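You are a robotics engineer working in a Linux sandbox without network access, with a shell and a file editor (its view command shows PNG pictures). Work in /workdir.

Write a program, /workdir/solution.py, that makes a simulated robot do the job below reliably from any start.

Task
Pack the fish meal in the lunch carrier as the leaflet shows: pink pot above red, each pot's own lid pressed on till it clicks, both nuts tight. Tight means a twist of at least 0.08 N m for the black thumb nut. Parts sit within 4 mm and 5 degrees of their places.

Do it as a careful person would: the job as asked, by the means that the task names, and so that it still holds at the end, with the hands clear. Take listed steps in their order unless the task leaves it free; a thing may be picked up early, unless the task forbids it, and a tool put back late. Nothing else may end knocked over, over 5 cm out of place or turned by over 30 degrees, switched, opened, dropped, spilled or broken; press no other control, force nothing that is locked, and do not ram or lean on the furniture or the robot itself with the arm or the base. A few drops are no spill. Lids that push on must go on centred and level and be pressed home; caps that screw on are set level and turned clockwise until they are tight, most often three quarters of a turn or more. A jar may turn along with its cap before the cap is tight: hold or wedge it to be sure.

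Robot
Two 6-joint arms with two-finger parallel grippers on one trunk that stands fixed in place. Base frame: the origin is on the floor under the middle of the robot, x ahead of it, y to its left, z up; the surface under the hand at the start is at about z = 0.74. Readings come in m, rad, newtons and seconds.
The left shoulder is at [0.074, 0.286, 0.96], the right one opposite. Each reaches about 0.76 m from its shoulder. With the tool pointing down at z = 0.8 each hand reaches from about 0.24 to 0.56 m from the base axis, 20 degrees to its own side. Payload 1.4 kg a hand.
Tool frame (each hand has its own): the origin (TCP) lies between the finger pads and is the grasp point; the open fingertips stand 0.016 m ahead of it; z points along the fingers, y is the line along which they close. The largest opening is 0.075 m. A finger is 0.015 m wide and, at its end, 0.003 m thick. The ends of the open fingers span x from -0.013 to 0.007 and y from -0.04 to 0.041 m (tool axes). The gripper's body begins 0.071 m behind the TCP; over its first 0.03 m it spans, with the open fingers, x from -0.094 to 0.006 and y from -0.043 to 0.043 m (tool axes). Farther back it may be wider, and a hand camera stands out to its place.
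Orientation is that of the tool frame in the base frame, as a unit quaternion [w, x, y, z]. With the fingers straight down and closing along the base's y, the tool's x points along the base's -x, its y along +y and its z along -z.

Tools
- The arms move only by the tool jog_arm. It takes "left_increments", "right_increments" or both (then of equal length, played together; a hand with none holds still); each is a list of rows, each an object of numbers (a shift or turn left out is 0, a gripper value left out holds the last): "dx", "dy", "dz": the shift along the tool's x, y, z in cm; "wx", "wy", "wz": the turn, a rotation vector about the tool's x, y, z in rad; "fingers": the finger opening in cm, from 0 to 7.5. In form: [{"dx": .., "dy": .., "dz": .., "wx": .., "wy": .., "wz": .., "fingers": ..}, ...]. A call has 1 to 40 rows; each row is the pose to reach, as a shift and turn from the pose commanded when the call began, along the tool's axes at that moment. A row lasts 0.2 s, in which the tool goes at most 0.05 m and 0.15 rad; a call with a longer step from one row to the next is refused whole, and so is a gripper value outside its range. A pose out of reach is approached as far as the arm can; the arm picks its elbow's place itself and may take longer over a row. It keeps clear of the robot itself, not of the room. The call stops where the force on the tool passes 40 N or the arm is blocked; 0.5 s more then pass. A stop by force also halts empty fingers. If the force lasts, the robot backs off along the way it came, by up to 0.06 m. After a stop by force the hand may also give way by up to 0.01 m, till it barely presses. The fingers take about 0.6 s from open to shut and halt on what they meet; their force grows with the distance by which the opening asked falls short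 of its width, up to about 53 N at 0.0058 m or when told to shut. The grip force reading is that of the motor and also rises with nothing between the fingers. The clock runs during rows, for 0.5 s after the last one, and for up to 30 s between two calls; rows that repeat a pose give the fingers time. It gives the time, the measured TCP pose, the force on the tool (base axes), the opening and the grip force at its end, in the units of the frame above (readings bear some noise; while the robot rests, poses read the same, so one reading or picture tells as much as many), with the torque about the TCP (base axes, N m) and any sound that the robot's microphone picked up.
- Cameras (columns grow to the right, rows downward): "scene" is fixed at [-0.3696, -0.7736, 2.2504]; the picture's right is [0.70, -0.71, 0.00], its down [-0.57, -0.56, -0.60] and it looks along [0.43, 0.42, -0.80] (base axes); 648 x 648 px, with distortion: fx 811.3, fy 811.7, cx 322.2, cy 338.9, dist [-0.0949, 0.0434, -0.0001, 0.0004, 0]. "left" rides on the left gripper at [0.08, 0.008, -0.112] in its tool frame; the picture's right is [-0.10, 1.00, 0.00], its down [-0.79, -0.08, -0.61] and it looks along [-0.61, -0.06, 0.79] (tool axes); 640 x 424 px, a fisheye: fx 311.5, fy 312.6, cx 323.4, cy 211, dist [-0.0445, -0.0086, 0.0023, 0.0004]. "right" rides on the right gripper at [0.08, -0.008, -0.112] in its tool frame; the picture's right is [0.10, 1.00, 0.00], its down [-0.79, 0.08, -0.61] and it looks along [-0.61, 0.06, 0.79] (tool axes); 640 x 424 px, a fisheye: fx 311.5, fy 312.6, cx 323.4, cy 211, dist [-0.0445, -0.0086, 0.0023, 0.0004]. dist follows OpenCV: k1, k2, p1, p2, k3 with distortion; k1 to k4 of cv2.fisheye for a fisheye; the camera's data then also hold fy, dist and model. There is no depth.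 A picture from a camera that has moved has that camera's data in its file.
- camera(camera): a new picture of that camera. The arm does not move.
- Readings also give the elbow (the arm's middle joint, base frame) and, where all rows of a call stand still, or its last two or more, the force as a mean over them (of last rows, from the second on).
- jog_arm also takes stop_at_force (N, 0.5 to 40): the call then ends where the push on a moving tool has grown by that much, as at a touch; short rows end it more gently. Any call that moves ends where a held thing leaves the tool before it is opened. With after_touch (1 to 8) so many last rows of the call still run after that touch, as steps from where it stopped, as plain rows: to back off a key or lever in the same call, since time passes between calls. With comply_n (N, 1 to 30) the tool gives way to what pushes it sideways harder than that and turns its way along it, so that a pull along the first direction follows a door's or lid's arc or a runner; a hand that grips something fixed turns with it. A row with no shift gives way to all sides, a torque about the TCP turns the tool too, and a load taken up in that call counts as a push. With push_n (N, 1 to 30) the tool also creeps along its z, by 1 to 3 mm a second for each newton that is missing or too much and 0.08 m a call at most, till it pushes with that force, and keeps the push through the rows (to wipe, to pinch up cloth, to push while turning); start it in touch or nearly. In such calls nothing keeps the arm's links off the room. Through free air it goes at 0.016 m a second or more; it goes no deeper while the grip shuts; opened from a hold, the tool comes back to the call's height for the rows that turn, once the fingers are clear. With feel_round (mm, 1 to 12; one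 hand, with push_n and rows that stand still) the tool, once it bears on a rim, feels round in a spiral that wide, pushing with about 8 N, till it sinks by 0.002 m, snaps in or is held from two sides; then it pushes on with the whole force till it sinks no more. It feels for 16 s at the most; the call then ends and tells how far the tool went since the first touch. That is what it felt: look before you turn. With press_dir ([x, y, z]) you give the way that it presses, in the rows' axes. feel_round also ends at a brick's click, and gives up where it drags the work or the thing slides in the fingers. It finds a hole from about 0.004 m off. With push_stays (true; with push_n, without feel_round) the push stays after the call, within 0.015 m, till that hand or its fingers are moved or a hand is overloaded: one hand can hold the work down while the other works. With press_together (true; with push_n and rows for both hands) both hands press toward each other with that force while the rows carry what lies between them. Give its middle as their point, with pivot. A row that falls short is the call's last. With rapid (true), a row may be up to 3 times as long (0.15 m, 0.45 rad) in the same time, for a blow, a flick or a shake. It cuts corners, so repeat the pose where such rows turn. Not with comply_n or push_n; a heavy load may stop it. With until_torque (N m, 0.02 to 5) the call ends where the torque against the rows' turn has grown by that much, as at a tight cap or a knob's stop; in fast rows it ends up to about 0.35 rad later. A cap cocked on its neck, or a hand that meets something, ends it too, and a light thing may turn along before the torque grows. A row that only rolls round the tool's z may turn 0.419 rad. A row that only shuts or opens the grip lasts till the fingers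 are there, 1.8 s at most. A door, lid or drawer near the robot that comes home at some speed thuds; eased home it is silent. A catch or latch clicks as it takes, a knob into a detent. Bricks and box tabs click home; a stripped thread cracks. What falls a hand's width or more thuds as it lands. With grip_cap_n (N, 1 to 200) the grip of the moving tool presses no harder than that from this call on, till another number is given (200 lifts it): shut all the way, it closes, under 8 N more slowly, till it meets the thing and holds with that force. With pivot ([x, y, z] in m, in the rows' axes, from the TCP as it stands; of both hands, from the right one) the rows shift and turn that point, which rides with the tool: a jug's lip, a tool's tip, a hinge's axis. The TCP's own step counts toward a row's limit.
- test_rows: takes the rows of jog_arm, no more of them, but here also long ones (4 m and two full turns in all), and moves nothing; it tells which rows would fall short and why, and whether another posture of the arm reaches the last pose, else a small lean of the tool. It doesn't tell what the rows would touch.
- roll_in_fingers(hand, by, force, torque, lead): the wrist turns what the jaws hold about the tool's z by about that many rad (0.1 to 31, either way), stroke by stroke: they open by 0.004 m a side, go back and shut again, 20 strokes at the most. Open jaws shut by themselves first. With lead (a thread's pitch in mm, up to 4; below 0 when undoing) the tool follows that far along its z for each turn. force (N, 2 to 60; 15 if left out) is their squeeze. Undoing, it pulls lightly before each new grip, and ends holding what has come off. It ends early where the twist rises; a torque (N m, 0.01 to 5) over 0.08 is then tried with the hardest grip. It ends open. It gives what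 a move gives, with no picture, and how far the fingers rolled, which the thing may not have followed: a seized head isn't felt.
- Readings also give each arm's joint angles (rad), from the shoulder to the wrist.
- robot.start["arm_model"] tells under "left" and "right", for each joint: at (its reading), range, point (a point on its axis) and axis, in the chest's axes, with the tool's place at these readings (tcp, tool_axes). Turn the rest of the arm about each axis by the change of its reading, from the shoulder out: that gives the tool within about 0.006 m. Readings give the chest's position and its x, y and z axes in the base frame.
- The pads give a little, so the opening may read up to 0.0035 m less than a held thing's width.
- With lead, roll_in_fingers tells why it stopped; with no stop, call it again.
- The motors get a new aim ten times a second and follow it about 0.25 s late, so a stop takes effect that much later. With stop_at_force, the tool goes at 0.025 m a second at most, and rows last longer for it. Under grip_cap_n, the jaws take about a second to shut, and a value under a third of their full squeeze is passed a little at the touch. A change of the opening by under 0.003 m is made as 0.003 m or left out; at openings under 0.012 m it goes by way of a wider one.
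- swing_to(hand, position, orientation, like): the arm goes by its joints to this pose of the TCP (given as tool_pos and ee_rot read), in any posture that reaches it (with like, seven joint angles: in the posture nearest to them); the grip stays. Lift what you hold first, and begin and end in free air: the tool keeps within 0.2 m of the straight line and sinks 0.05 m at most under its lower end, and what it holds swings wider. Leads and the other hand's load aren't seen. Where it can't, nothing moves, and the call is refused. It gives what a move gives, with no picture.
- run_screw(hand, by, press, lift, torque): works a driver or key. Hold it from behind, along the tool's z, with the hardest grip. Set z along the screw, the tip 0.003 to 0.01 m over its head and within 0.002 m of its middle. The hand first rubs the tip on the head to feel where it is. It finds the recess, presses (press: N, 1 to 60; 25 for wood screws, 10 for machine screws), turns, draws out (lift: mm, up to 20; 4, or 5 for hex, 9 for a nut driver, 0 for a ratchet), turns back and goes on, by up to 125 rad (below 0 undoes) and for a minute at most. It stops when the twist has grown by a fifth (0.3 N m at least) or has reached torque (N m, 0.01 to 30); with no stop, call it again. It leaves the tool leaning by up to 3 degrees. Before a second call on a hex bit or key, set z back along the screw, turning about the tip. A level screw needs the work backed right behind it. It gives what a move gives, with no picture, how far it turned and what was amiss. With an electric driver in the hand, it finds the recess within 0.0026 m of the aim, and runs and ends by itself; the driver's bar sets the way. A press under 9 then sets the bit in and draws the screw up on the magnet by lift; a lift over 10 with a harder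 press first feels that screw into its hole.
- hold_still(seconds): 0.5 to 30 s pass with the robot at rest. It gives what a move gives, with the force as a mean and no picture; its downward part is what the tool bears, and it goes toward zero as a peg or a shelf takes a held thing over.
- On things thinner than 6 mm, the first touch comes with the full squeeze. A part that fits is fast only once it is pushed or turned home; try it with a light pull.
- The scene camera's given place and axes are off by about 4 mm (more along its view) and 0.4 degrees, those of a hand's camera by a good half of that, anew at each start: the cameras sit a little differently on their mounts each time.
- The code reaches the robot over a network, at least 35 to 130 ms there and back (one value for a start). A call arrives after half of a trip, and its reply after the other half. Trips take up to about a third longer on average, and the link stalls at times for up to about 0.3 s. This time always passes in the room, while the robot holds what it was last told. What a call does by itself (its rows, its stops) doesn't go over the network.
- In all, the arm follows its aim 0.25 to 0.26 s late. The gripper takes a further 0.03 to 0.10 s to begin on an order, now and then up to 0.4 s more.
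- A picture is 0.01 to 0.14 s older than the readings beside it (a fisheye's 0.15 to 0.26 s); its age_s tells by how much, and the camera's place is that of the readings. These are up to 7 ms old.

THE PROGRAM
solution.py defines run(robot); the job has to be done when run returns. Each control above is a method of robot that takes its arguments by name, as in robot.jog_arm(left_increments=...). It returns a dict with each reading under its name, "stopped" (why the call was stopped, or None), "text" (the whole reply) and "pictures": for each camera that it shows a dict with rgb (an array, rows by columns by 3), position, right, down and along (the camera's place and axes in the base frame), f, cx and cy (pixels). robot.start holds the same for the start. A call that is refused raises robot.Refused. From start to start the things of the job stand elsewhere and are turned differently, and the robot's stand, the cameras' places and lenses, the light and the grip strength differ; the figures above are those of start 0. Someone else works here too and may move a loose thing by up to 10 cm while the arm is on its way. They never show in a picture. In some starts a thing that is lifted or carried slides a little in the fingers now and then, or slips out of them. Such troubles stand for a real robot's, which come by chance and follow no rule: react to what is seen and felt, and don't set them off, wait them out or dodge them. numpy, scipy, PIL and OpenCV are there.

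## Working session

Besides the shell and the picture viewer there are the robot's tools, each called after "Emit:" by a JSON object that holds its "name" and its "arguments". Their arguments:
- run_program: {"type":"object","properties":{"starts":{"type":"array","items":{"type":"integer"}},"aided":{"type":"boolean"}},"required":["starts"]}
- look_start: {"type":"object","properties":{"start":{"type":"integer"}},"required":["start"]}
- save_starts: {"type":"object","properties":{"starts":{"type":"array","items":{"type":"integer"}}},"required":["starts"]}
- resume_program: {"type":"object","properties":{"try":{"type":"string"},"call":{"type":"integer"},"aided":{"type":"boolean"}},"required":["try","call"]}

Start 0 reads:
t: 0.0
left_tool_pos: [0.2679, 0.0513, 0.9657]
left_ee_rot: [-0.001, 0.002, 1.0, -0.004]
left_ft_force: [-0.2, 0.0, 0.2]
left_ft_torque: [0.01, -0.03, -0.04]
left_gripper_width: 0.0752
left_grasp_force: 0.0
left_joint angles: [0.777, 0.311, 0.0, 1.524, 1.304, 1.564, 0.773]
left_elbow: [0.1319, 0.2299, 1.211]
right_tool_pos: [0.3326, -0.2131, 0.9652]
right_ee_rot: [0.002, 0.0, 1.0, 0.004]
right_ft_force: [0.3, 1.0, 0.0]
right_ft_torque: [0.0, 0.02, -0.02]
right_gripper_width: 0.0752
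right_grasp_force: 0.0
right_joint angles: [0.264, 0.211, 0.0, 1.651, 1.276, 1.564, 0.265]
right_elbow: [0.1329, -0.28, 1.218]
chest position: [-0.0001, -0.0002, 0.96]
chest axes: [[1.0, 0.0, 0.0], [0.0, 1.0, 0.0], [0.0, 0.0, 1.0]]
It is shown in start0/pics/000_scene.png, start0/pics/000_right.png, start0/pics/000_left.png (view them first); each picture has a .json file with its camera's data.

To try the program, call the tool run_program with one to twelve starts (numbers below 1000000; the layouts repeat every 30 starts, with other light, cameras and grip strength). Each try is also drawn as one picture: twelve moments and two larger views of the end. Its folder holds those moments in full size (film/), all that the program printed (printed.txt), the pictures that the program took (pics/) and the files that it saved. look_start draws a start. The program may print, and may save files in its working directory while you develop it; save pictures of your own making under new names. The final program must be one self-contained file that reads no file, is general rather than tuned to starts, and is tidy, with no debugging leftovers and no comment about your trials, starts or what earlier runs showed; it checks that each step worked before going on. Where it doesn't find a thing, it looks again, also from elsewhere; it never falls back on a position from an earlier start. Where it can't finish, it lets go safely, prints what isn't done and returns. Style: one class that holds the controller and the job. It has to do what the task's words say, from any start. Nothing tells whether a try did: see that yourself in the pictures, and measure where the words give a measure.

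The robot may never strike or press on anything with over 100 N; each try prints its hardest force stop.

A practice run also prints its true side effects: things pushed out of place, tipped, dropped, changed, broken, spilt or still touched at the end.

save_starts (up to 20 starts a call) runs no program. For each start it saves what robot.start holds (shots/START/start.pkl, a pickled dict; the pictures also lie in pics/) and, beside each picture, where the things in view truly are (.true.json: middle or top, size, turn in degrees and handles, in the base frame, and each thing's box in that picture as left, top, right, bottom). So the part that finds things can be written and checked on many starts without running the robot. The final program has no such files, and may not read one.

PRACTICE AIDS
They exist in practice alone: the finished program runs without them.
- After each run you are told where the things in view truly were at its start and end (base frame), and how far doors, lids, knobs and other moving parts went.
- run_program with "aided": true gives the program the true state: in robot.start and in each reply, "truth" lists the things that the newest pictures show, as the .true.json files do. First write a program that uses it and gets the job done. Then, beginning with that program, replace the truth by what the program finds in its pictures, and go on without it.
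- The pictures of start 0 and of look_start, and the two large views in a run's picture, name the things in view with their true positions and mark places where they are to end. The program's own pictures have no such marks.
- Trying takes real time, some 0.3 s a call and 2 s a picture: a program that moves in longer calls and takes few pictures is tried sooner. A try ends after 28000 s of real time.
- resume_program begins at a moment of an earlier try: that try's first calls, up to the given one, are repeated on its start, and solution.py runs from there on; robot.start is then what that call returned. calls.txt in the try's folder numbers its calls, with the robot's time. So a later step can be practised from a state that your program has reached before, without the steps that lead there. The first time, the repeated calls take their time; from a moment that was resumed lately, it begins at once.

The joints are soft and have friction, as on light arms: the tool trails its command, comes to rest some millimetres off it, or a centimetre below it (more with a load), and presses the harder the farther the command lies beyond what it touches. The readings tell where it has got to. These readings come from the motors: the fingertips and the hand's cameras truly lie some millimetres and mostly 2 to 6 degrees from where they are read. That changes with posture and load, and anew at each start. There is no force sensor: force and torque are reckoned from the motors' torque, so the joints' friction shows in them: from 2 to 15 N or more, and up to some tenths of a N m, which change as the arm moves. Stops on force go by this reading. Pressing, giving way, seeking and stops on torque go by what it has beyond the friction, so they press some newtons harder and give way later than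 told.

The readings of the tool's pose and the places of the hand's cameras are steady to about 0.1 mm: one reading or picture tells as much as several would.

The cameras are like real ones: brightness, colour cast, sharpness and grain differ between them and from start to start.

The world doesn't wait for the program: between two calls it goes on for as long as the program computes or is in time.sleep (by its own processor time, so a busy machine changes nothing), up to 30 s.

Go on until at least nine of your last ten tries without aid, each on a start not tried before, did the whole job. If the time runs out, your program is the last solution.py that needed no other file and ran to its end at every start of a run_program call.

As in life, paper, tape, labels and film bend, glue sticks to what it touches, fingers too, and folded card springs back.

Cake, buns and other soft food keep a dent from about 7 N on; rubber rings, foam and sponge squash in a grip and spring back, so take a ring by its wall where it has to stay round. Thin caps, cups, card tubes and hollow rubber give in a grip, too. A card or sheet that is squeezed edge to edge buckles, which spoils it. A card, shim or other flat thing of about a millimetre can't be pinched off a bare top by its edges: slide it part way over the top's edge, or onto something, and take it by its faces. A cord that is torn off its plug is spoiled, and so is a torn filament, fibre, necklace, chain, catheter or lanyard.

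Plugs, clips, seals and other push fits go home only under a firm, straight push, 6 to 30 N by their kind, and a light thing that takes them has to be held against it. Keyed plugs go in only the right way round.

```bash
cd /workdir; ls -laR . | head -50; cat start0/pics/*.json; nproc; free -g; python -V
```

```text
.:
total 16
drwxr-xr-x  4 agent agent 4096 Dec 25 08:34 .
drwxr-xr-x 22 root  root  4096 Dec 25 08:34 ..
drwxr-xr-x  2 agent agent 4096 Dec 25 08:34 pics
drwxr-xr-x  3 agent agent 4096 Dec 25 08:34 start0

./pics:
total 8
drwxr-xr-x 2 agent agent 4096 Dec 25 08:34 .
drwxr-xr-x 4 agent agent 4096 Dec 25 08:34 ..

./start0:
total 12
drwxr-xr-x 3 agent agent 4096 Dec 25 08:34 .
drwxr-xr-x 4 agent agent 4096 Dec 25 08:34 ..
drwxr-xr-x 2 agent agent 4096 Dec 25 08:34 pics

./start0/pics:
total 1360
drwxr-xr-x 2 agent agent   4096 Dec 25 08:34 .
drwxr-xr-x 3 agent agent   4096 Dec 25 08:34 ..
-rw-r--r-- 1 agent agent    276 Jan  1  1970 000_left.json
-rw-r--r-- 1 agent agent 343710 Jan  1  1970 000_left.png
-rw-r--r-- 1 agent agent    276 Jan  1  1970 000_right.json
-rw-r--r-- 1 agent agent 389926 Jan  1  1970 000_right.png
-rw-r--r-- 1 agent agent    277 Jan  1  1970 000_scene.json
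-rw-r--r-- 1 agent agent 633985 Jan  1  1970 000_scene.png
{"position": [0.1885, 0.0602, 1.0772], "right": [0.0998, 0.9949, -0.0082], "down": [0.7878, -0.074, 0.6115], "along": [0.6078, -0.0675, -0.7912], "f": 311.5, "cx": 323.4, "cy": 211.0, "fy": 312.6, "dist": [-0.0445, -0.0086, 0.0023, 0.0004], "model": "fisheye", "age_s": 0.196}{"position": [0.2532, -0.2223, 1.0765], "right": [-0.0981, 0.9952, 0.0084], "down": [0.7849, 0.0722, 0.6155], "along": [0.6118, 0.0669, -0.7881], "f": 311.5, "cx": 323.4, "cy": 211.0, "fy": 312.6, "dist": [-0.0445, -0.0086, 0.0023, 0.0004], "model": "fisheye", "age_s": 0.164}{"position": [-0.3696, -0.7736, 2.2504], "right": [0.7013, -0.7129, 0.0], "down": [-0.5702, -0.5608, -0.6003], "along": [0.428, 0.421, -0.7998], "f": 811.3, "cx": 322.2, "cy": 338.9, "fy": 811.7, "dist": [-0.0949, 0.0434, -0.0001, 0.0004, 0], "model": "radial", "age_s": 0.027}2
               total        used        free      shared  buff/cache   available
Mem:               3           0           3           0           0           3
Swap:              0           0           0
Python 3.13.15
```

View /workdir/start0/pics/000_scene.png

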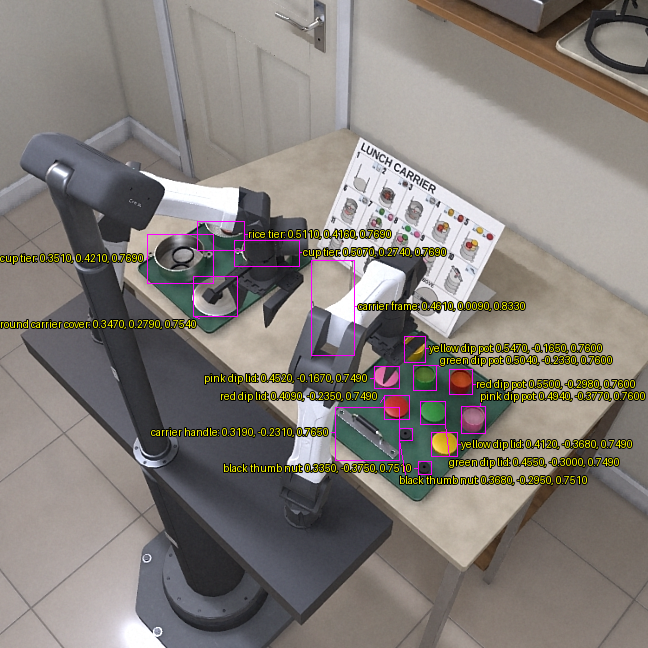

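View /workdir/start0/pics/000_right.png

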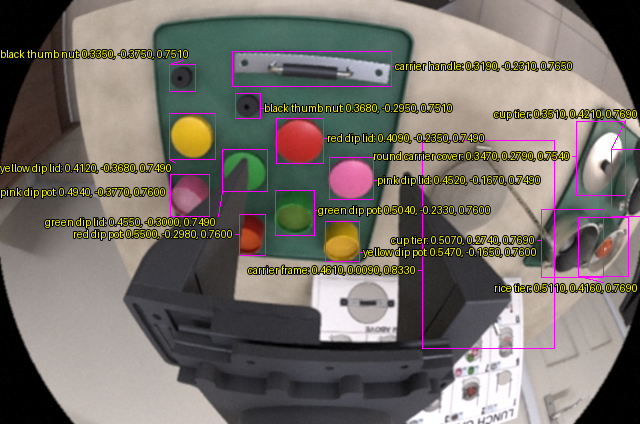

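View /workdir/start0/pics/000_left.png

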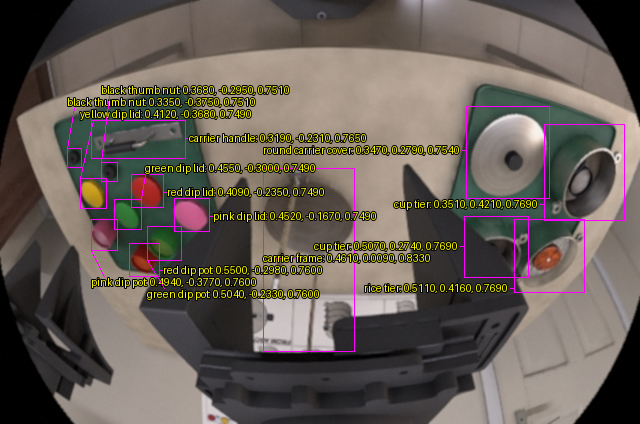

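Emit:
{"name": "save_starts", "arguments": {"starts": [0,1,2,3,4,5,6,7,8,9,10,11,12,13,14,15,16,17,18,19]}}

```text
shots/0: start.pkl, pics/000_scene.true.json, pics/000_right.true.json, pics/000_left.true.json
shots/1: start.pkl, pics/000_scene.true.json, pics/000_right.true.json, pics/000_left.true.json
shots/2: start.pkl, pics/000_scene.true.json, pics/000_right.true.json, pics/000_left.true.json
shots/3: start.pkl, pics/000_scene.true.json, pics/000_right.true.json, pics/000_left.true.json
shots/4: start.pkl, pics/000_scene.true.json, pics/000_right.true.json, pics/000_left.true.json
shots/5: start.pkl, pics/000_scene.true.json, pics/000_right.true.json, pics/000_left.true.json
shots/6: start.pkl, pics/000_scene.true.json, pics/000_right.true.json, pics/000_left.true.json
shots/7: start.pkl, pics/000_scene.true.json, pics/000_right.true.json, pics/000_left.true.json
shots/8: start.pkl, pics/000_scene.true.json, pics/000_right.true.json, pics/000_left.true.json
shots/9: start.pkl, pics/000_scene.true.json, pics/000_right.true.json, pics/000_left.true.json
shots/10: start.pkl, pics/000_scene.true.json, pics/000_right.true.json, pics/000_left.true.json
shots/11: start.pkl, pics/000_scene.true.json, pics/000_right.true.json, pics/000_left.true.json
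shots/12: start.pkl, pics/000_scene.true.json, pics/000_right.true.json, pics/000_left.true.json
shots/13: start.pkl, pics/000_scene.true.json, pics/000_right.true.json, pics/000_left.true.json
shots/14: start.pkl, pics/000_scene.true.json, pics/000_right.true.json, pics/000_left.true.json
shots/15: start.pkl, pics/000_scene.true.json, pics/000_right.true.json, pics/000_left.true.json
shots/16: start.pkl, pics/000_scene.true.json, pics/000_right.true.json, pics/000_left.true.json
shots/17: start.pkl, pics/000_scene.true.json, pics/000_right.true.json, pics/000_left.true.json
shots/18: start.pkl, pics/000_scene.true.json, pics/000_right.true.json, pics/000_left.true.json
shots/19: start.pkl, pics/000_scene.true.json, pics/000_right.true.json, pics/000_left.true.json
```

Emit:
{"name": "look_start", "arguments": {"start": 1}}

```text
t: 0.0
left_tool_pos: [0.2649, 0.0649, 0.9983]
left_ee_rot: [0.0, 0.001, 1.0, -0.006]
left_ft_force: [0.2, -0.3, 0.5]
left_ft_torque: [0.01, 0.01, 0.0]
left_gripper_width: 0.075
left_grasp_force: 0.2
left_joint angles: [0.752, 0.265, 0.0, 1.45, 1.417, 1.562, 0.75]
left_elbow: [0.125, 0.239, 1.2151]
right_tool_pos: [0.3384, -0.2517, 1.0204]
right_ee_rot: [0.003, 0.0, 1.0, 0.004]
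right_ft_force: [-1.0, 0.0, 0.4]
right_ft_torque: [-0.02, -0.02, 0.01]
right_gripper_width: 0.075
right_grasp_force: 0.1
right_joint angles: [0.145, 0.215, 0.0, 1.426, 1.496, 1.564, 0.147]
right_elbow: [0.1351, -0.2892, 1.2182]
chest position: [0.0001, 0.0001, 0.9601]
chest axes: [[1.0, 0.0, 0.0], [0.0, 1.0, 0.0], [0.0, 0.0, 1.0]]
pictures: runs/002_start1/pics/000_scene.png, runs/002_start1/pics/000_right.png, runs/002_start1/pics/000_left.png
```

```bash
cd /workdir; ls shots/0 shots/0/pics; cat shots/0/pics/000_scene.true.json; python -c "
import pickle
d=pickle.load(open('shots/0/start.pkl','rb'))
for k,v in d.items():
    if k=='pictures':
        for c,p in v.items(): print(c,{a:(b if a!='rgb' else b.shape) for a,b in p.items()})
    else: print(k,repr(v))
"; pip list 2>/dev/null
```

```text
shots/0:
pics
start.pkl

shots/0/pics:
000_left.json
000_left.png
000_left.true.json
000_right.json
000_right.png
000_right.true.json
000_scene.json
000_scene.png
000_scene.true.json
{"time_s": 0.0, "things": [{"name": "carrier frame", "centre": [0.461, 0.009, 0.833], "size": [0.164, 0.126, 0.187], "yaw": -172.0, "tilt": 0, "foot_top_z": [0.74, 0.927], "box": [311, 260, 354, 355]}, {"name": "rice tier", "centre": [0.511, 0.416, 0.769], "size": [0.162, 0.122, 0.05], "yaw": -47.0, "tilt": 0, "foot_top_z": [0.744, 0.794], "box": [197, 221, 244, 250]}, {"name": "cup tier", "centre": [0.507, 0.274, 0.769], "size": [0.162, 0.122, 0.05], "yaw": -47.0, "tilt": 0, "foot_top_z": [0.744, 0.794], "box": [234, 240, 299, 266]}, {"name": "cup tier", "centre": [0.351, 0.421, 0.769], "size": [0.162, 0.122, 0.05], "yaw": -47.0, "tilt": 0, "foot_top_z": [0.744, 0.794], "box": [147, 234, 213, 283]}, {"name": "red dip pot", "centre": [0.55, -0.298, 0.76], "size": [0.048, 0.048, 0.032], "yaw": -89.0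, "tilt": 0, "foot_top_z": [0.744, 0.776], "box": [449, 369, 472, 394]}, {"name": "yellow dip pot", "centre": [0.547, -0.165, 0.76], "size": [0.048, 0.048, 0.032], "yaw": -89.0, "tilt": 0, "foot_top_z": [0.744, 0.776], "box": [404, 336, 425, 362]}, {"name": "pink dip pot", "centre": [0.494, -0.377, 0.76], "size": [0.048, 0.048, 0.032], "yaw": -122.0, "tilt": 0, "foot_top_z": [0.744, 0.776], "box": [461, 406, 485, 433]}, {"name": "green dip pot", "centre": [0.504, -0.233, 0.76], "size": [0.048, 0.048, 0.032], "yaw": -89.0, "tilt": 0, "foot_top_z": [0.744, 0.776], "box": [413, 365, 436, 390]}, {"name": "round carrier cover", "centre": [0.347, 0.279, 0.754], "size": [0.123, 0.123, 0.021], "yaw": -92.0, "tilt": 0, "foot_top_z": [0.744, 0.765], "box": [193, 276, 237, 316]}, {"name": "carrier handle", "centre": [0.319, -0.231, 0.765], "size": [0.166, 0.022, 0.043], "yaw": -89.0, "tilt": 0, "foot_top_z": [0.744, 0.787], "box": [335, 407, 399, 460]}, {"name": "red dip lid", "centre": [0.409, -0.235, 0.749], "size": [0.054, 0.054, 0.01], "yaw": -89.0, "tilt": 0, "foot_top_z": [0.744, 0.754], "box": [384, 395, 409, 419]}, {"name": "yellow dip lid", "centre": [0.412, -0.368, 0.749], "size": [0.054, 0.054, 0.01], "yaw": -89.0, "tilt": 0, "foot_top_z": [0.744, 0.754], "box": [431, 432, 457, 456]}, {"name": "pink dip lid", "centre": [0.452, -0.167, 0.749], "size": [0.054, 0.054, 0.01], "yaw": -89.0, "tilt": 0, "foot_top_z": [0.744, 0.754], "box": [374, 366, 399, 388]}, {"name": "green dip lid", "centre": [0.455, -0.3, 0.749], "size": [0.054, 0.054, 0.01], "yaw": -89.0, "tilt": 0, "foot_top_z": [0.744, 0.754], "box": [420, 401, 445, 424]}, {"name": "black thumb nut", "centre": [0.335, -0.375, 0.751], "size": [0.026, 0.026, 0.015], "yaw": 131.0, "tilt": 0, "foot_top_z": [0.744, 0.759],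 "box": [418, 461, 431, 474]}, {"name": "black thumb nut", "centre": [0.368, -0.295, 0.751], "size": [0.026, 0.026, 0.015], "yaw": -72.0, "tilt": 0, "foot_top_z": [0.744, 0.759], "box": [399, 428, 412, 440]}]}stopped None
text 't: 0.0\nleft_tool_pos: [0.2679, 0.0513, 0.9657]\nleft_ee_rot: [-0.001, 0.002, 1.0, -0.004]\nleft_ft_force: [-0.2, 0.0, 0.2]\nleft_ft_torque: [0.01, -0.03, -0.04]\nleft_gripper_width: 0.0752\nleft_grasp_force: 0.0\nleft_joint angles: [0.777, 0.311, 0.0, 1.524, 1.304, 1.564, 0.773]\nleft_elbow: [0.1319, 0.2299, 1.211]\nright_tool_pos: [0.3326, -0.2131, 0.9652]\nright_ee_rot: [0.002, 0.0, 1.0, 0.004]\nright_ft_force: [0.3, 1.0, 0.0]\nright_ft_torque: [0.0, 0.02, -0.02]\nright_gripper_width: 0.0752\nright_grasp_force: 0.0\nright_joint angles: [0.264, 0.211, 0.0, 1.651, 1.276, 1.564, 0.265]\nright_elbow: [0.1329, -0.28, 1.218]\nchest position: [-0.0001, -0.0002, 0.96]\nchest axes: [[1.0, 0.0, 0.0], [0.0, 1.0, 0.0], [0.0, 0.0, 1.0]]'
t 0.0
left_tool_pos [0.2679, 0.0513, 0.9657]
left_ee_rot [-0.001, 0.002, 1.0, -0.004]
left_ft_force [-0.2, 0.0, 0.2]
left_ft_torque [0.01, -0.03, -0.04]
left_gripper_width 0.0752
left_grasp_force 0.0
left_joint angles [0.777, 0.311, 0.0, 1.524, 1.304, 1.564, 0.773]
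left_elbow [0.1319, 0.2299, 1.211]
right_tool_pos [0.3326, -0.2131, 0.9652]
right_ee_rot [0.002, 0.0, 1.0, 0.004]
right_ft_force [0.3, 1.0, 0.0]
right_ft_torque [0.0, 0.02, -0.02]
right_gripper_width 0.0752
right_grasp_force 0.0
right_joint angles [0.264, 0.211, 0.0, 1.651, 1.276, 1.564, 0.265]
right_elbow [0.1329, -0.28, 1.218]
chest position [-0.0001, -0.0002, 0.96]
chest axes [[1.0, 0.0, 0.0], [0.0, 1.0, 0.0], [0.0, 0.0, 1.0]]
scene {'position': array([-0.3696, -0.7736,  2.2504]), 'right': array([ 0.7013, -0.7129,  0.    ]), 'down': array([-0.5702, -0.5608, -0.6003]), 'along': array([ 0.428 ,  0.421 , -0.7998]), 'f': 811.3, 'cx': 322.2, 'cy': 338.9, 'fy': 811.7, 'dist': array([-0.0949,  0.0434, -0.0001,  0.0004,  0.    ]), 'model': 'radial', 'age_s': 0.027, 'rgb': (648, 648, 3)}
right {'position': array([ 0.2532, -0.2223,  1.0765]), 'right': array([-0.0981,  0.9952,  0.0084]), 'down': array([0.7849, 0.0722, 0.6155]), 'along': array([ 0.6118,  0.0669, -0.7881]), 'f': 311.5, 'cx': 323.4, 'cy': 211.0, 'fy': 312.6, 'dist': array([-0.0445, -0.0086,  0.0023,  0.0004]), 'model': 'fisheye', 'age_s': 0.164, 'rgb': (424, 640, 3)}
left {'position': array([0.1885, 0.0602, 1.0772]), 'right': array([ 0.0998,  0.9949, -0.0082]), 'down': array([ 0.7878, -0.074 ,  0.6115]), 'along': array([ 0.6078, -0.0675, -0.7912]), 'f': 311.5, 'cx': 323.4, 'cy': 211.0, 'fy': 312.6, 'dist': array([-0.0445, -0.0086,  0.0023,  0.0004]), 'model': 'fisheye', 'age_s': 0.196, 'rgb': (424, 640, 3)}
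arm_model {'left': {'at': [0.77615, 0.3098, 0.0, 1.52332, 1.30341, 1.56329, 0.77231], 'range': [[-2.58309, 3.01942], [-1.53589, 2.05949], [0.0, 0.0], [0.03491, 3.05433], [-1.53589, 1.53589], [0.03491, 3.10669], [-2.05949, 2.05949]], 'point': [[0.06, 0.3, -0.0409], [0.0743, 0.286, 0.0], [0.0743, 0.286, 0.0], [0.1317, 0.2296, 0.2514], [0.3117, 0.0529, 0.2458], [0.3401, 0.025, 0.172], [0.3119, 0.0524, 0.1365]], 'axis': [[0.0, 0.0, -1.0], [0.7005, 0.7136, 0.0], [0.0, 0.0, 0.0], [0.7005, 0.7136, 0.0], [0.7005, 0.7136, 0.0], [0.7136, -0.7005, 0.005], [0.0017, 0.0089, 1.0]], 'slides': [False, False, False, False, False, False, False], 'tcp': [0.2677, 0.0514, 0.0056], 'tool_axes': [[-1.0, 0.0038, 0.0017], [0.0038, 1.0, -0.0089], [-0.0017, -0.0089, -1.0]]}, 'right': {'at': [0.26407, 0.21031, 0.0, 1.65038, 1.27549, 1.56399, 0.26459], 'range': [[-2.58309, 3.01942], [-1.53589, 2.05949], [0.0, 0.0], [0.03491, 3.05433], [-1.53589, 1.53589], [0.03491, 3.10669], [-2.05949, 2.05949]], 'point': [[0.06, -0.3, -0.0409], [0.0793, -0.2948, 0.0], [0.0793, -0.2948, 0.0], [0.1325, -0.2804, 0.2582], [0.3757, -0.2146, 0.2456], [0.4142, -0.2042, 0.1718], [0.3762, -0.2142, 0.1363]], 'axis': [[0.0, 0.0, 1.0], [-0.2611, 0.9653, 0.0], [0.0, 0.0, 0.0], [-0.2611, 0.9653, 0.0], [-0.2611, 0.9653, 0.0], [-0.9653, -0.2611, -0.0054], [0.0034, 0.008, -1.0]], 'slides': [False, False, False, False, False, False, False], 'tcp': [0.3327, -0.2132, 0.0052], 'tool_axes': [[-1.0, 0.0005, -0.0034], [0.0005, 1.0, 0.008], [0.0034, 0.008, -1.0]]}}
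```

View /workdir/runs/002_start1/pics/000_scene.png

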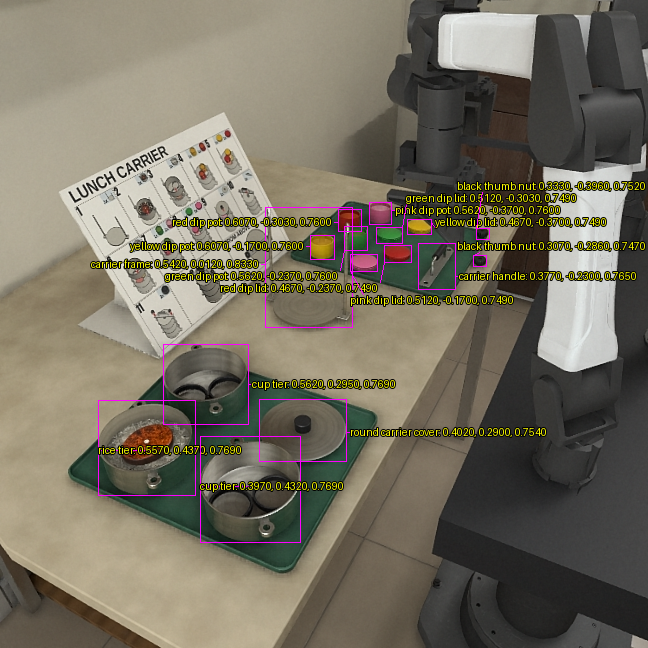

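```bash
cd /workdir; mkdir -p tmp; cat > mont.py <<'E'
import sys, cv2, numpy as np
def mont(files,out,cols,scale=1.0,labels=None):
    ims=[cv2.imread(f) if isinstance(f,str) else f for f in files]
    ims=[cv2.resize(i,None,fx=scale,fy=scale,interpolation=cv2.INTER_AREA if scale<1 else cv2.INTER_CUBIC) for i in ims]
    h=max(i.shape[0] for i in ims); w=max(i.shape[1] for i in ims)
    rows=(len(ims)+cols-1)//cols
    M=np.zeros((rows*h,cols*w,3),np.uint8)
    for k,i in enumerate(ims):
        if labels: cv2.putText(i,str(labels[k]),(4,16),0,0.55,(0,255,255),2)
        M[k//cols*h:k//cols*h+i.shape[0],k%cols*w:k%cols*w+i.shape[1]]=i
    cv2.imwrite(out,M)
if __name__=='__main__':
    mont(sys.argv[4:],sys.argv[1],int(sys.argv[2]),float(sys.argv[3]),[f.split('/')[-1][:-4] for f in sys.argv[4:]])
E
python -c "
from mont import mont
for k in range(2):
  r=range(k*6,k*6+6)
  mont([f'shots/{i}/pics/000_scene.png' for i in r],f'tmp/sc{k}.png',3,1.0,list(r))
"
python - <<'E'
import json,pickle
for i in range(20):
    T={}
    for c in ['scene','left','right']:
        for t in json.load(open(f'/workdir/shots/{i}/pics/000_{c}.true.json'))['things']:
            T[(t['name'],tuple(t['centre']))]=t
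    d=pickle.load(open(f'/workdir/shots/{i}/start.pkl','rb'))
    print('---',i,d['pictures']['scene']['position'],d['left_tool_pos'],d['right_tool_pos'])
    print('; '.join(f"{t['name'].replace('dip ','').replace('carrier ','').replace('black thumb ','')} {t['centre'][0]:.3f},{t['centre'][1]:.3f},{t['foot_top_z'][0]:.3f},{t['yaw']:.0f}" for t in T.values()))
E
```

```text
--- 0 [-0.3696 -0.7736  2.2504] [0.2679, 0.0513, 0.9657] [0.3326, -0.2131, 0.9652]
frame 0.461,0.009,0.740,-172; rice tier 0.511,0.416,0.744,-47; cup tier 0.507,0.274,0.744,-47; cup tier 0.351,0.421,0.744,-47; red pot 0.550,-0.298,0.744,-89; yellow pot 0.547,-0.165,0.744,-89; pink pot 0.494,-0.377,0.744,-122; green pot 0.504,-0.233,0.744,-89; round cover 0.347,0.279,0.744,-92; handle 0.319,-0.231,0.744,-89; red lid 0.409,-0.235,0.744,-89; yellow lid 0.412,-0.368,0.744,-89; pink lid 0.452,-0.167,0.744,-89; green lid 0.455,-0.300,0.744,-89; nut 0.335,-0.375,0.744,131; nut 0.368,-0.295,0.744,-72
--- 1 [0.0884 0.8439 1.3891] [0.2649, 0.0649, 0.9983] [0.3384, -0.2517, 1.0204]
frame 0.542,0.012,0.740,-177; rice tier 0.557,0.437,0.744,-43; cup tier 0.562,0.295,0.744,-43; cup tier 0.397,0.432,0.744,-43; red pot 0.607,-0.303,0.744,-90; yellow pot 0.607,-0.170,0.744,-90; pink pot 0.562,-0.370,0.744,-90; green pot 0.562,-0.237,0.744,-90; round cover 0.402,0.290,0.744,-88; handle 0.377,-0.230,0.744,-90; red lid 0.467,-0.237,0.744,-90; yellow lid 0.467,-0.370,0.744,-90; pink lid 0.512,-0.170,0.744,-90; green lid 0.512,-0.303,0.744,-90; nut 0.307,-0.286,0.740,16; nut 0.333,-0.396,0.742,-68
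--- 2 [-0.1552 -0.9854  2.1642] [0.2717, 0.0391, 0.9651] [0.3417, -0.2659, 0.9655]
frame 0.548,-0.025,0.740,88; rice tier 0.558,0.376,0.744,-46; cup tier 0.555,0.234,0.744,-46; cup tier 0.398,0.379,0.744,-46; red pot 0.607,-0.303,0.744,-90; yellow pot 0.760,-0.256,0.740,-172; pink pot 0.562,-0.369,0.744,-90; green pot 0.609,-0.238,0.744,-5; round cover 0.395,0.237,0.744,-91; handle 0.377,-0.230,0.744,-90; red lid 0.467,-0.236,0.744,-90; yellow lid 0.480,-0.383,0.744,-134; pink lid 0.512,-0.170,0.744,-90; green lid 0.512,-0.303,0.744,-90; nut 0.633,-0.399,0.744,118; nut 0.539,-0.224,0.744,174
--- 3 [ 0.2033 -0.6389  1.6647] [0.2688, 0.0452, 0.9662] [0.2067, -0.5172, 0.9646]
frame 0.575,0.020,0.740,-96; rice tier 0.557,0.372,0.744,-42; cup tier 0.564,0.230,0.744,-42; cup tier 0.397,0.364,0.744,-42; red pot 0.600,-0.370,0.744,-88; yellow pot 0.596,-0.237,0.744,-88; pink pot 0.592,-0.445,0.744,-114; green pot 0.553,-0.305,0.744,-88; round cover 0.405,0.222,0.744,-87; handle 0.368,-0.304,0.744,-88; red lid 0.423,-0.296,0.744,2; yellow lid 0.462,-0.440,0.744,-88; pink lid 0.501,-0.240,0.744,-88; green lid 0.505,-0.373,0.744,-88; nut 0.404,-0.443,0.744,-88; nut 0.352,-0.444,0.744,-88
--- 4 [-0.1808 -0.7903  1.8691] [0.2709, 0.0452, 0.9653] [0.2859, -0.273, 0.9648]
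frame 0.537,0.021,0.740,60; rice tier 0.561,0.398,0.744,-41; cup tier 0.571,0.256,0.744,-41; cup tier 0.402,0.387,0.744,-41; red pot 0.601,-0.362,0.744,-90; yellow pot 0.612,-0.219,0.744,-41; pink pot 0.624,-0.435,0.744,146; green pot 0.556,-0.295,0.744,-90; round cover 0.412,0.245,0.744,-86; handle 0.371,-0.288,0.744,-90; red lid 0.461,-0.295,0.744,-90; yellow lid 0.461,-0.428,0.744,-90; pink lid 0.506,-0.229,0.744,-90; green lid 0.506,-0.362,0.744,-90; nut 0.403,-0.428,0.744,-90; nut 0.338,-0.403,0.744,76
--- 5 [-0.4688  0.7853  2.2686] [0.2713, 0.0394, 0.9658] [0.3003, -0.2936, 1.0208]
frame 0.418,-0.028,0.740,169; rice tier 0.472,0.401,0.744,-45; cup tier 0.472,0.259,0.744,-45; cup tier 0.312,0.401,0.744,-45; red pot 0.518,-0.320,0.744,-92; yellow pot 0.493,-0.194,0.744,-88; pink pot 0.456,-0.395,0.744,-88; green pot 0.451,-0.262,0.744,-88; round cover 0.312,0.259,0.744,-90; handle 0.266,-0.262,0.744,-88; red lid 0.356,-0.265,0.744,-88; yellow lid 0.361,-0.398,0.744,-88; pink lid 0.398,-0.197,0.744,-88; green lid 0.403,-0.330,0.744,-88; nut 0.225,-0.285,0.743,103; nut 0.225,-0.356,0.743,-70
--- 6 [-0.1758 -0.9367  2.2095] [0.2697, 0.0341, 0.9661] [0.3129, -0.3033, 0.9649]
frame 0.569,-0.033,0.740,28; rice tier 0.613,0.352,0.744,-43; cup tier 0.617,0.211,0.744,-43; cup tier 0.453,0.348,0.744,-43; red pot 0.684,-0.375,0.744,104; yellow pot 0.657,-0.220,0.744,-90; pink pot 0.406,-0.432,0.744,-23; green pot 0.677,-0.290,0.744,169; round cover 0.457,0.206,0.744,-88; handle 0.427,-0.280,0.744,-90; red lid 0.517,-0.287,0.744,-90; yellow lid 0.519,-0.434,0.744,56; pink lid 0.562,-0.220,0.744,-90; green lid 0.562,-0.353,0.744,-90; nut 0.387,-0.281,0.743,-130; nut 0.501,-0.345,0.744,-119
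--- 7 [ 0.1201 -0.5727  1.7067] [0.2698, 0.0515, 1.006] [0.2032, -0.519, 1.0098]
frame 0.516,-0.067,0.740,-90; rice tier 0.556,0.371,0.744,-48; cup tier 0.549,0.229,0.744,-48; cup tier 0.396,0.378,0.744,-48; red pot 0.612,-0.321,0.744,168; yellow pot 0.733,-0.313,0.740,-139; pink pot 0.542,-0.431,0.744,-93; green pot 0.548,-0.299,0.744,-93; round cover 0.389,0.237,0.744,-93; handle 0.364,-0.283,0.744,-93; red lid 0.453,-0.294,0.744,-93; yellow lid 0.447,-0.427,0.744,-93; pink lid 0.501,-0.230,0.744,-93; green lid 0.495,-0.363,0.744,-93; nut 0.385,-0.451,0.744,-55; nut 0.603,-0.402,0.744,32
--- 8 [-0.2866 -0.9734  2.1911] [0.2722, 0.0362, 0.9659] [0.2777, -0.282, 1.0255]
frame 0.554,-0.038,0.740,-115; rice tier 0.564,0.346,0.744,-45; cup tier 0.564,0.204,0.744,-45; cup tier 0.404,0.347,0.744,-45; red pot 0.607,-0.353,0.744,-90; yellow pot 0.607,-0.220,0.744,-90; pink pot 0.628,-0.426,0.744,-4; green pot 0.562,-0.286,0.744,-90; round cover 0.404,0.205,0.744,-90; handle 0.377,-0.280,0.744,-90; red lid 0.467,-0.286,0.744,-90; yellow lid 0.467,-0.419,0.744,-90; pink lid 0.512,-0.220,0.744,-90; green lid 0.512,-0.353,0.744,-90; nut 0.407,-0.435,0.744,40; nut 0.333,-0.373,0.742,118
--- 9 [-0.6559 -0.9272  1.8666] [0.3468, 0.1812, 0.9657] [0.3122, -0.117, 0.9914]
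frame 0.482,0.088,0.740,94; rice tier 0.463,0.453,0.744,-44; cup tier 0.467,0.311,0.744,-44; cup tier 0.304,0.449,0.744,-44; red pot 0.530,-0.249,0.744,-162; yellow pot 0.507,-0.070,0.744,-90; pink pot 0.462,-0.270,0.744,-90; green pot 0.462,-0.137,0.744,-90; round cover 0.307,0.307,0.744,-89; handle 0.277,-0.130,0.744,-90; red lid 0.367,-0.137,0.744,-90; yellow lid 0.299,-0.272,0.744,88; pink lid 0.412,-0.070,0.744,-90; green lid 0.412,-0.203,0.744,-90; nut 0.209,-0.152,0.740,110; nut 0.543,-0.144,0.744,105
--- 10 [0.0953 0.1789 1.8972] [0.2682, 0.0501, 0.9659] [0.2429, -0.486, 1.0265]
frame 0.528,0.072,0.740,-64; rice tier 0.566,0.482,0.744,-50; cup tier 0.554,0.341,0.744,-50; cup tier 0.407,0.496,0.744,-50; red pot 0.607,-0.253,0.744,-90; yellow pot 0.627,-0.103,0.744,18; pink pot 0.562,-0.319,0.744,-90; green pot 0.562,-0.186,0.744,-90; round cover 0.395,0.354,0.744,-95; handle 0.356,-0.219,0.744,-87; red lid 0.433,-0.205,0.744,159; yellow lid 0.467,-0.319,0.744,-90; pink lid 0.512,-0.120,0.744,-90; green lid 0.512,-0.253,0.744,-90; nut 0.626,-0.192,0.744,1; nut 0.346,-0.349,0.744,-68
--- 11 [-0.2865  0.7572  2.2629] [0.2705, -0.0334, 0.9662] [0.3171, -0.4211, 0.9655]
frame 0.518,-0.113,0.740,-81; rice tier 0.508,0.237,0.744,-48; cup tier 0.501,0.095,0.744,-48; cup tier 0.348,0.245,0.744,-48; red pot 0.541,-0.415,0.744,-89; yellow pot 0.663,-0.423,0.740,103; pink pot 0.497,-0.482,0.744,-89; green pot 0.494,-0.349,0.744,-89; round cover 0.341,0.103,0.744,-93; handle 0.309,-0.347,0.744,-89; red lid 0.399,-0.352,0.744,-89; yellow lid 0.370,-0.470,0.744,102; pink lid 0.442,-0.284,0.744,-89; green lid 0.446,-0.417,0.744,-89; nut 0.274,-0.482,0.744,-165; nut 0.552,-0.465,0.744,89
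--- 12 [0.122  0.8548 1.4042] [0.2674, 0.0579, 0.9659] [0.3233, -0.2278, 0.965]
frame 0.463,-0.008,0.740,177; rice tier 0.472,0.404,0.744,-49; cup tier 0.462,0.263,0.744,-49; cup tier 0.313,0.416,0.744,-49; red pot 0.507,-0.303,0.744,-90; yellow pot 0.606,-0.275,0.740,-162; pink pot 0.462,-0.370,0.744,-90; green pot 0.462,-0.237,0.744,-90; round cover 0.303,0.274,0.744,-94; handle 0.277,-0.230,0.744,-90; red lid 0.367,-0.237,0.744,-90; yellow lid 0.367,-0.370,0.744,-90; pink lid 0.412,-0.170,0.744,-90; green lid 0.412,-0.303,0.744,-90; nut 0.196,-0.247,0.740,-157; nut 0.257,-0.370,0.744,-90
--- 13 [0.075  0.8911 1.4016] [0.2678, 0.0602, 0.9648] [0.344, -0.1949, 0.9651]
frame 0.455,0.046,0.740,84; rice tier 0.464,0.453,0.744,-45; cup tier 0.464,0.311,0.744,-45; cup tier 0.304,0.453,0.744,-45; red pot 0.507,-0.253,0.744,-90; yellow pot 0.598,-0.191,0.740,-3; pink pot 0.465,-0.336,0.744,-61; green pot 0.462,-0.186,0.744,-90; round cover 0.304,0.311,0.744,-90; handle 0.277,-0.180,0.744,-90; red lid 0.337,-0.234,0.744,-80; yellow lid 0.367,-0.319,0.744,-90; pink lid 0.412,-0.120,0.744,-90; green lid 0.412,-0.253,0.744,-90; nut 0.309,-0.320,0.744,-90; nut 0.243,-0.351,0.743,133
--- 14 [-0.3407 -0.9878  1.5581] [0.3149, 0.3488, 0.9613] [0.2759, -0.3456, 0.9876]
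frame 0.411,-0.109,0.740,-177; rice tier 0.472,0.322,0.744,-49; cup tier 0.462,0.180,0.744,-49; cup tier 0.313,0.333,0.744,-49; red pot 0.528,-0.466,0.744,14; yellow pot 0.615,-0.334,0.740,44; pink pot 0.462,-0.469,0.744,-90; green pot 0.503,-0.350,0.744,8; round cover 0.302,0.192,0.744,-94; handle 0.277,-0.330,0.744,-90; red lid 0.367,-0.336,0.744,-90; yellow lid 0.367,-0.469,0.744,-90; pink lid 0.412,-0.270,0.744,-90; green lid 0.412,-0.403,0.744,-90; nut 0.309,-0.470,0.744,-90; nut 0.262,-0.501,0.743,-9
--- 15 [ 0.1552 -0.4347  1.7199] [0.2796, 0.4376, 0.9638] [0.3023, -0.1432, 0.992]
frame 0.501,0.069,0.740,-119; rice tier 0.509,0.497,0.744,-40; cup tier 0.521,0.356,0.744,-40; cup tier 0.349,0.484,0.744,-40; red pot 0.546,-0.260,0.744,-91; yellow pot 0.740,-0.233,0.740,-176; pink pot 0.501,-0.326,0.744,-91; green pot 0.502,-0.193,0.744,-90; round cover 0.361,0.342,0.744,-85; handle 0.281,-0.179,0.744,-94; red lid 0.407,-0.192,0.744,-91; yellow lid 0.406,-0.325,0.744,-91; pink lid 0.453,-0.126,0.744,-90; green lid 0.451,-0.259,0.744,-91; nut 0.367,-0.253,0.744,156; nut 0.299,-0.354,0.743,12
--- 16 [0.0396 0.2104 1.8215] [0.2686, 0.0485, 0.9662] [0.3139, -0.2387, 0.965]
frame 0.416,0.040,0.740,146; rice tier 0.455,0.415,0.744,-46; cup tier 0.453,0.273,0.744,-46; cup tier 0.295,0.417,0.744,-46; red pot 0.507,-0.303,0.744,-90; yellow pot 0.658,-0.248,0.740,-29; pink pot 0.462,-0.369,0.744,-90; green pot 0.493,-0.221,0.744,-19; round cover 0.293,0.275,0.744,-91; handle 0.277,-0.230,0.744,-90; red lid 0.340,-0.281,0.744,-76; yellow lid 0.375,-0.385,0.744,154; pink lid 0.412,-0.170,0.744,-90; green lid 0.412,-0.303,0.744,-90; nut 0.302,-0.393,0.744,138; nut 0.254,-0.393,0.744,-178
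--- 17 [ 0.1134 -0.4767  1.7117] [0.3041, 0.1334, 1.0] [0.2518, -0.4742, 0.9651]
frame 0.522,0.062,0.740,-130; rice tier 0.572,0.429,0.744,-47; cup tier 0.566,0.287,0.744,-47; cup tier 0.412,0.436,0.744,-47; red pot 0.596,-0.245,0.744,-90; yellow pot 0.595,-0.112,0.744,-90; pink pot 0.607,-0.312,0.744,-24; green pot 0.551,-0.179,0.744,-90; round cover 0.406,0.294,0.744,-92; handle 0.393,-0.170,0.744,-97; red lid 0.456,-0.180,0.744,-90; yellow lid 0.457,-0.313,0.744,-90; pink lid 0.500,-0.113,0.744,-90; green lid 0.501,-0.246,0.744,-90; nut 0.634,-0.189,0.744,68; nut 0.327,-0.172,0.744,-119
--- 18 [-0.3355 -0.7613  2.2754] [0.2541, 0.0989, 1.0189] [0.3017, -0.1363, 1.0078]
frame 0.422,0.122,0.740,-120; rice tier 0.472,0.498,0.744,-52; cup tier 0.456,0.357,0.744,-52; cup tier 0.313,0.516,0.744,-52; red pot 0.529,-0.273,0.744,-153; yellow pot 0.507,-0.057,0.744,159; pink pot 0.453,-0.283,0.744,8; green pot 0.502,-0.182,0.744,1; round cover 0.297,0.375,0.744,-97; handle 0.277,-0.130,0.744,-90; red lid 0.333,-0.144,0.744,-170; yellow lid 0.367,-0.270,0.744,-90; pink lid 0.412,-0.070,0.744,-90; green lid 0.412,-0.203,0.744,-90; nut 0.324,-0.212,0.744,-69; nut 0.255,-0.250,0.744,-178
--- 19 [0.2286 0.8423 1.4704] [0.3116, 0.1191, 0.9655] [0.2437, -0.4822, 0.9636]
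frame 0.555,0.052,0.740,-54; rice tier 0.562,0.439,0.744,-48; cup tier 0.555,0.297,0.744,-48; cup tier 0.402,0.448,0.744,-48; red pot 0.622,-0.206,0.744,26; yellow pot 0.602,-0.126,0.744,-93; pink pot 0.570,-0.303,0.744,-172; green pot 0.554,-0.191,0.744,-93; round cover 0.395,0.306,0.744,-93; handle 0.369,-0.176,0.744,-93; red lid 0.459,-0.186,0.744,-93; yellow lid 0.453,-0.319,0.744,-93; pink lid 0.507,-0.122,0.744,-93; green lid 0.501,-0.255,0.744,-93; nut 0.364,-0.350,0.742,51; nut 0.342,-0.292,0.744,-100
```

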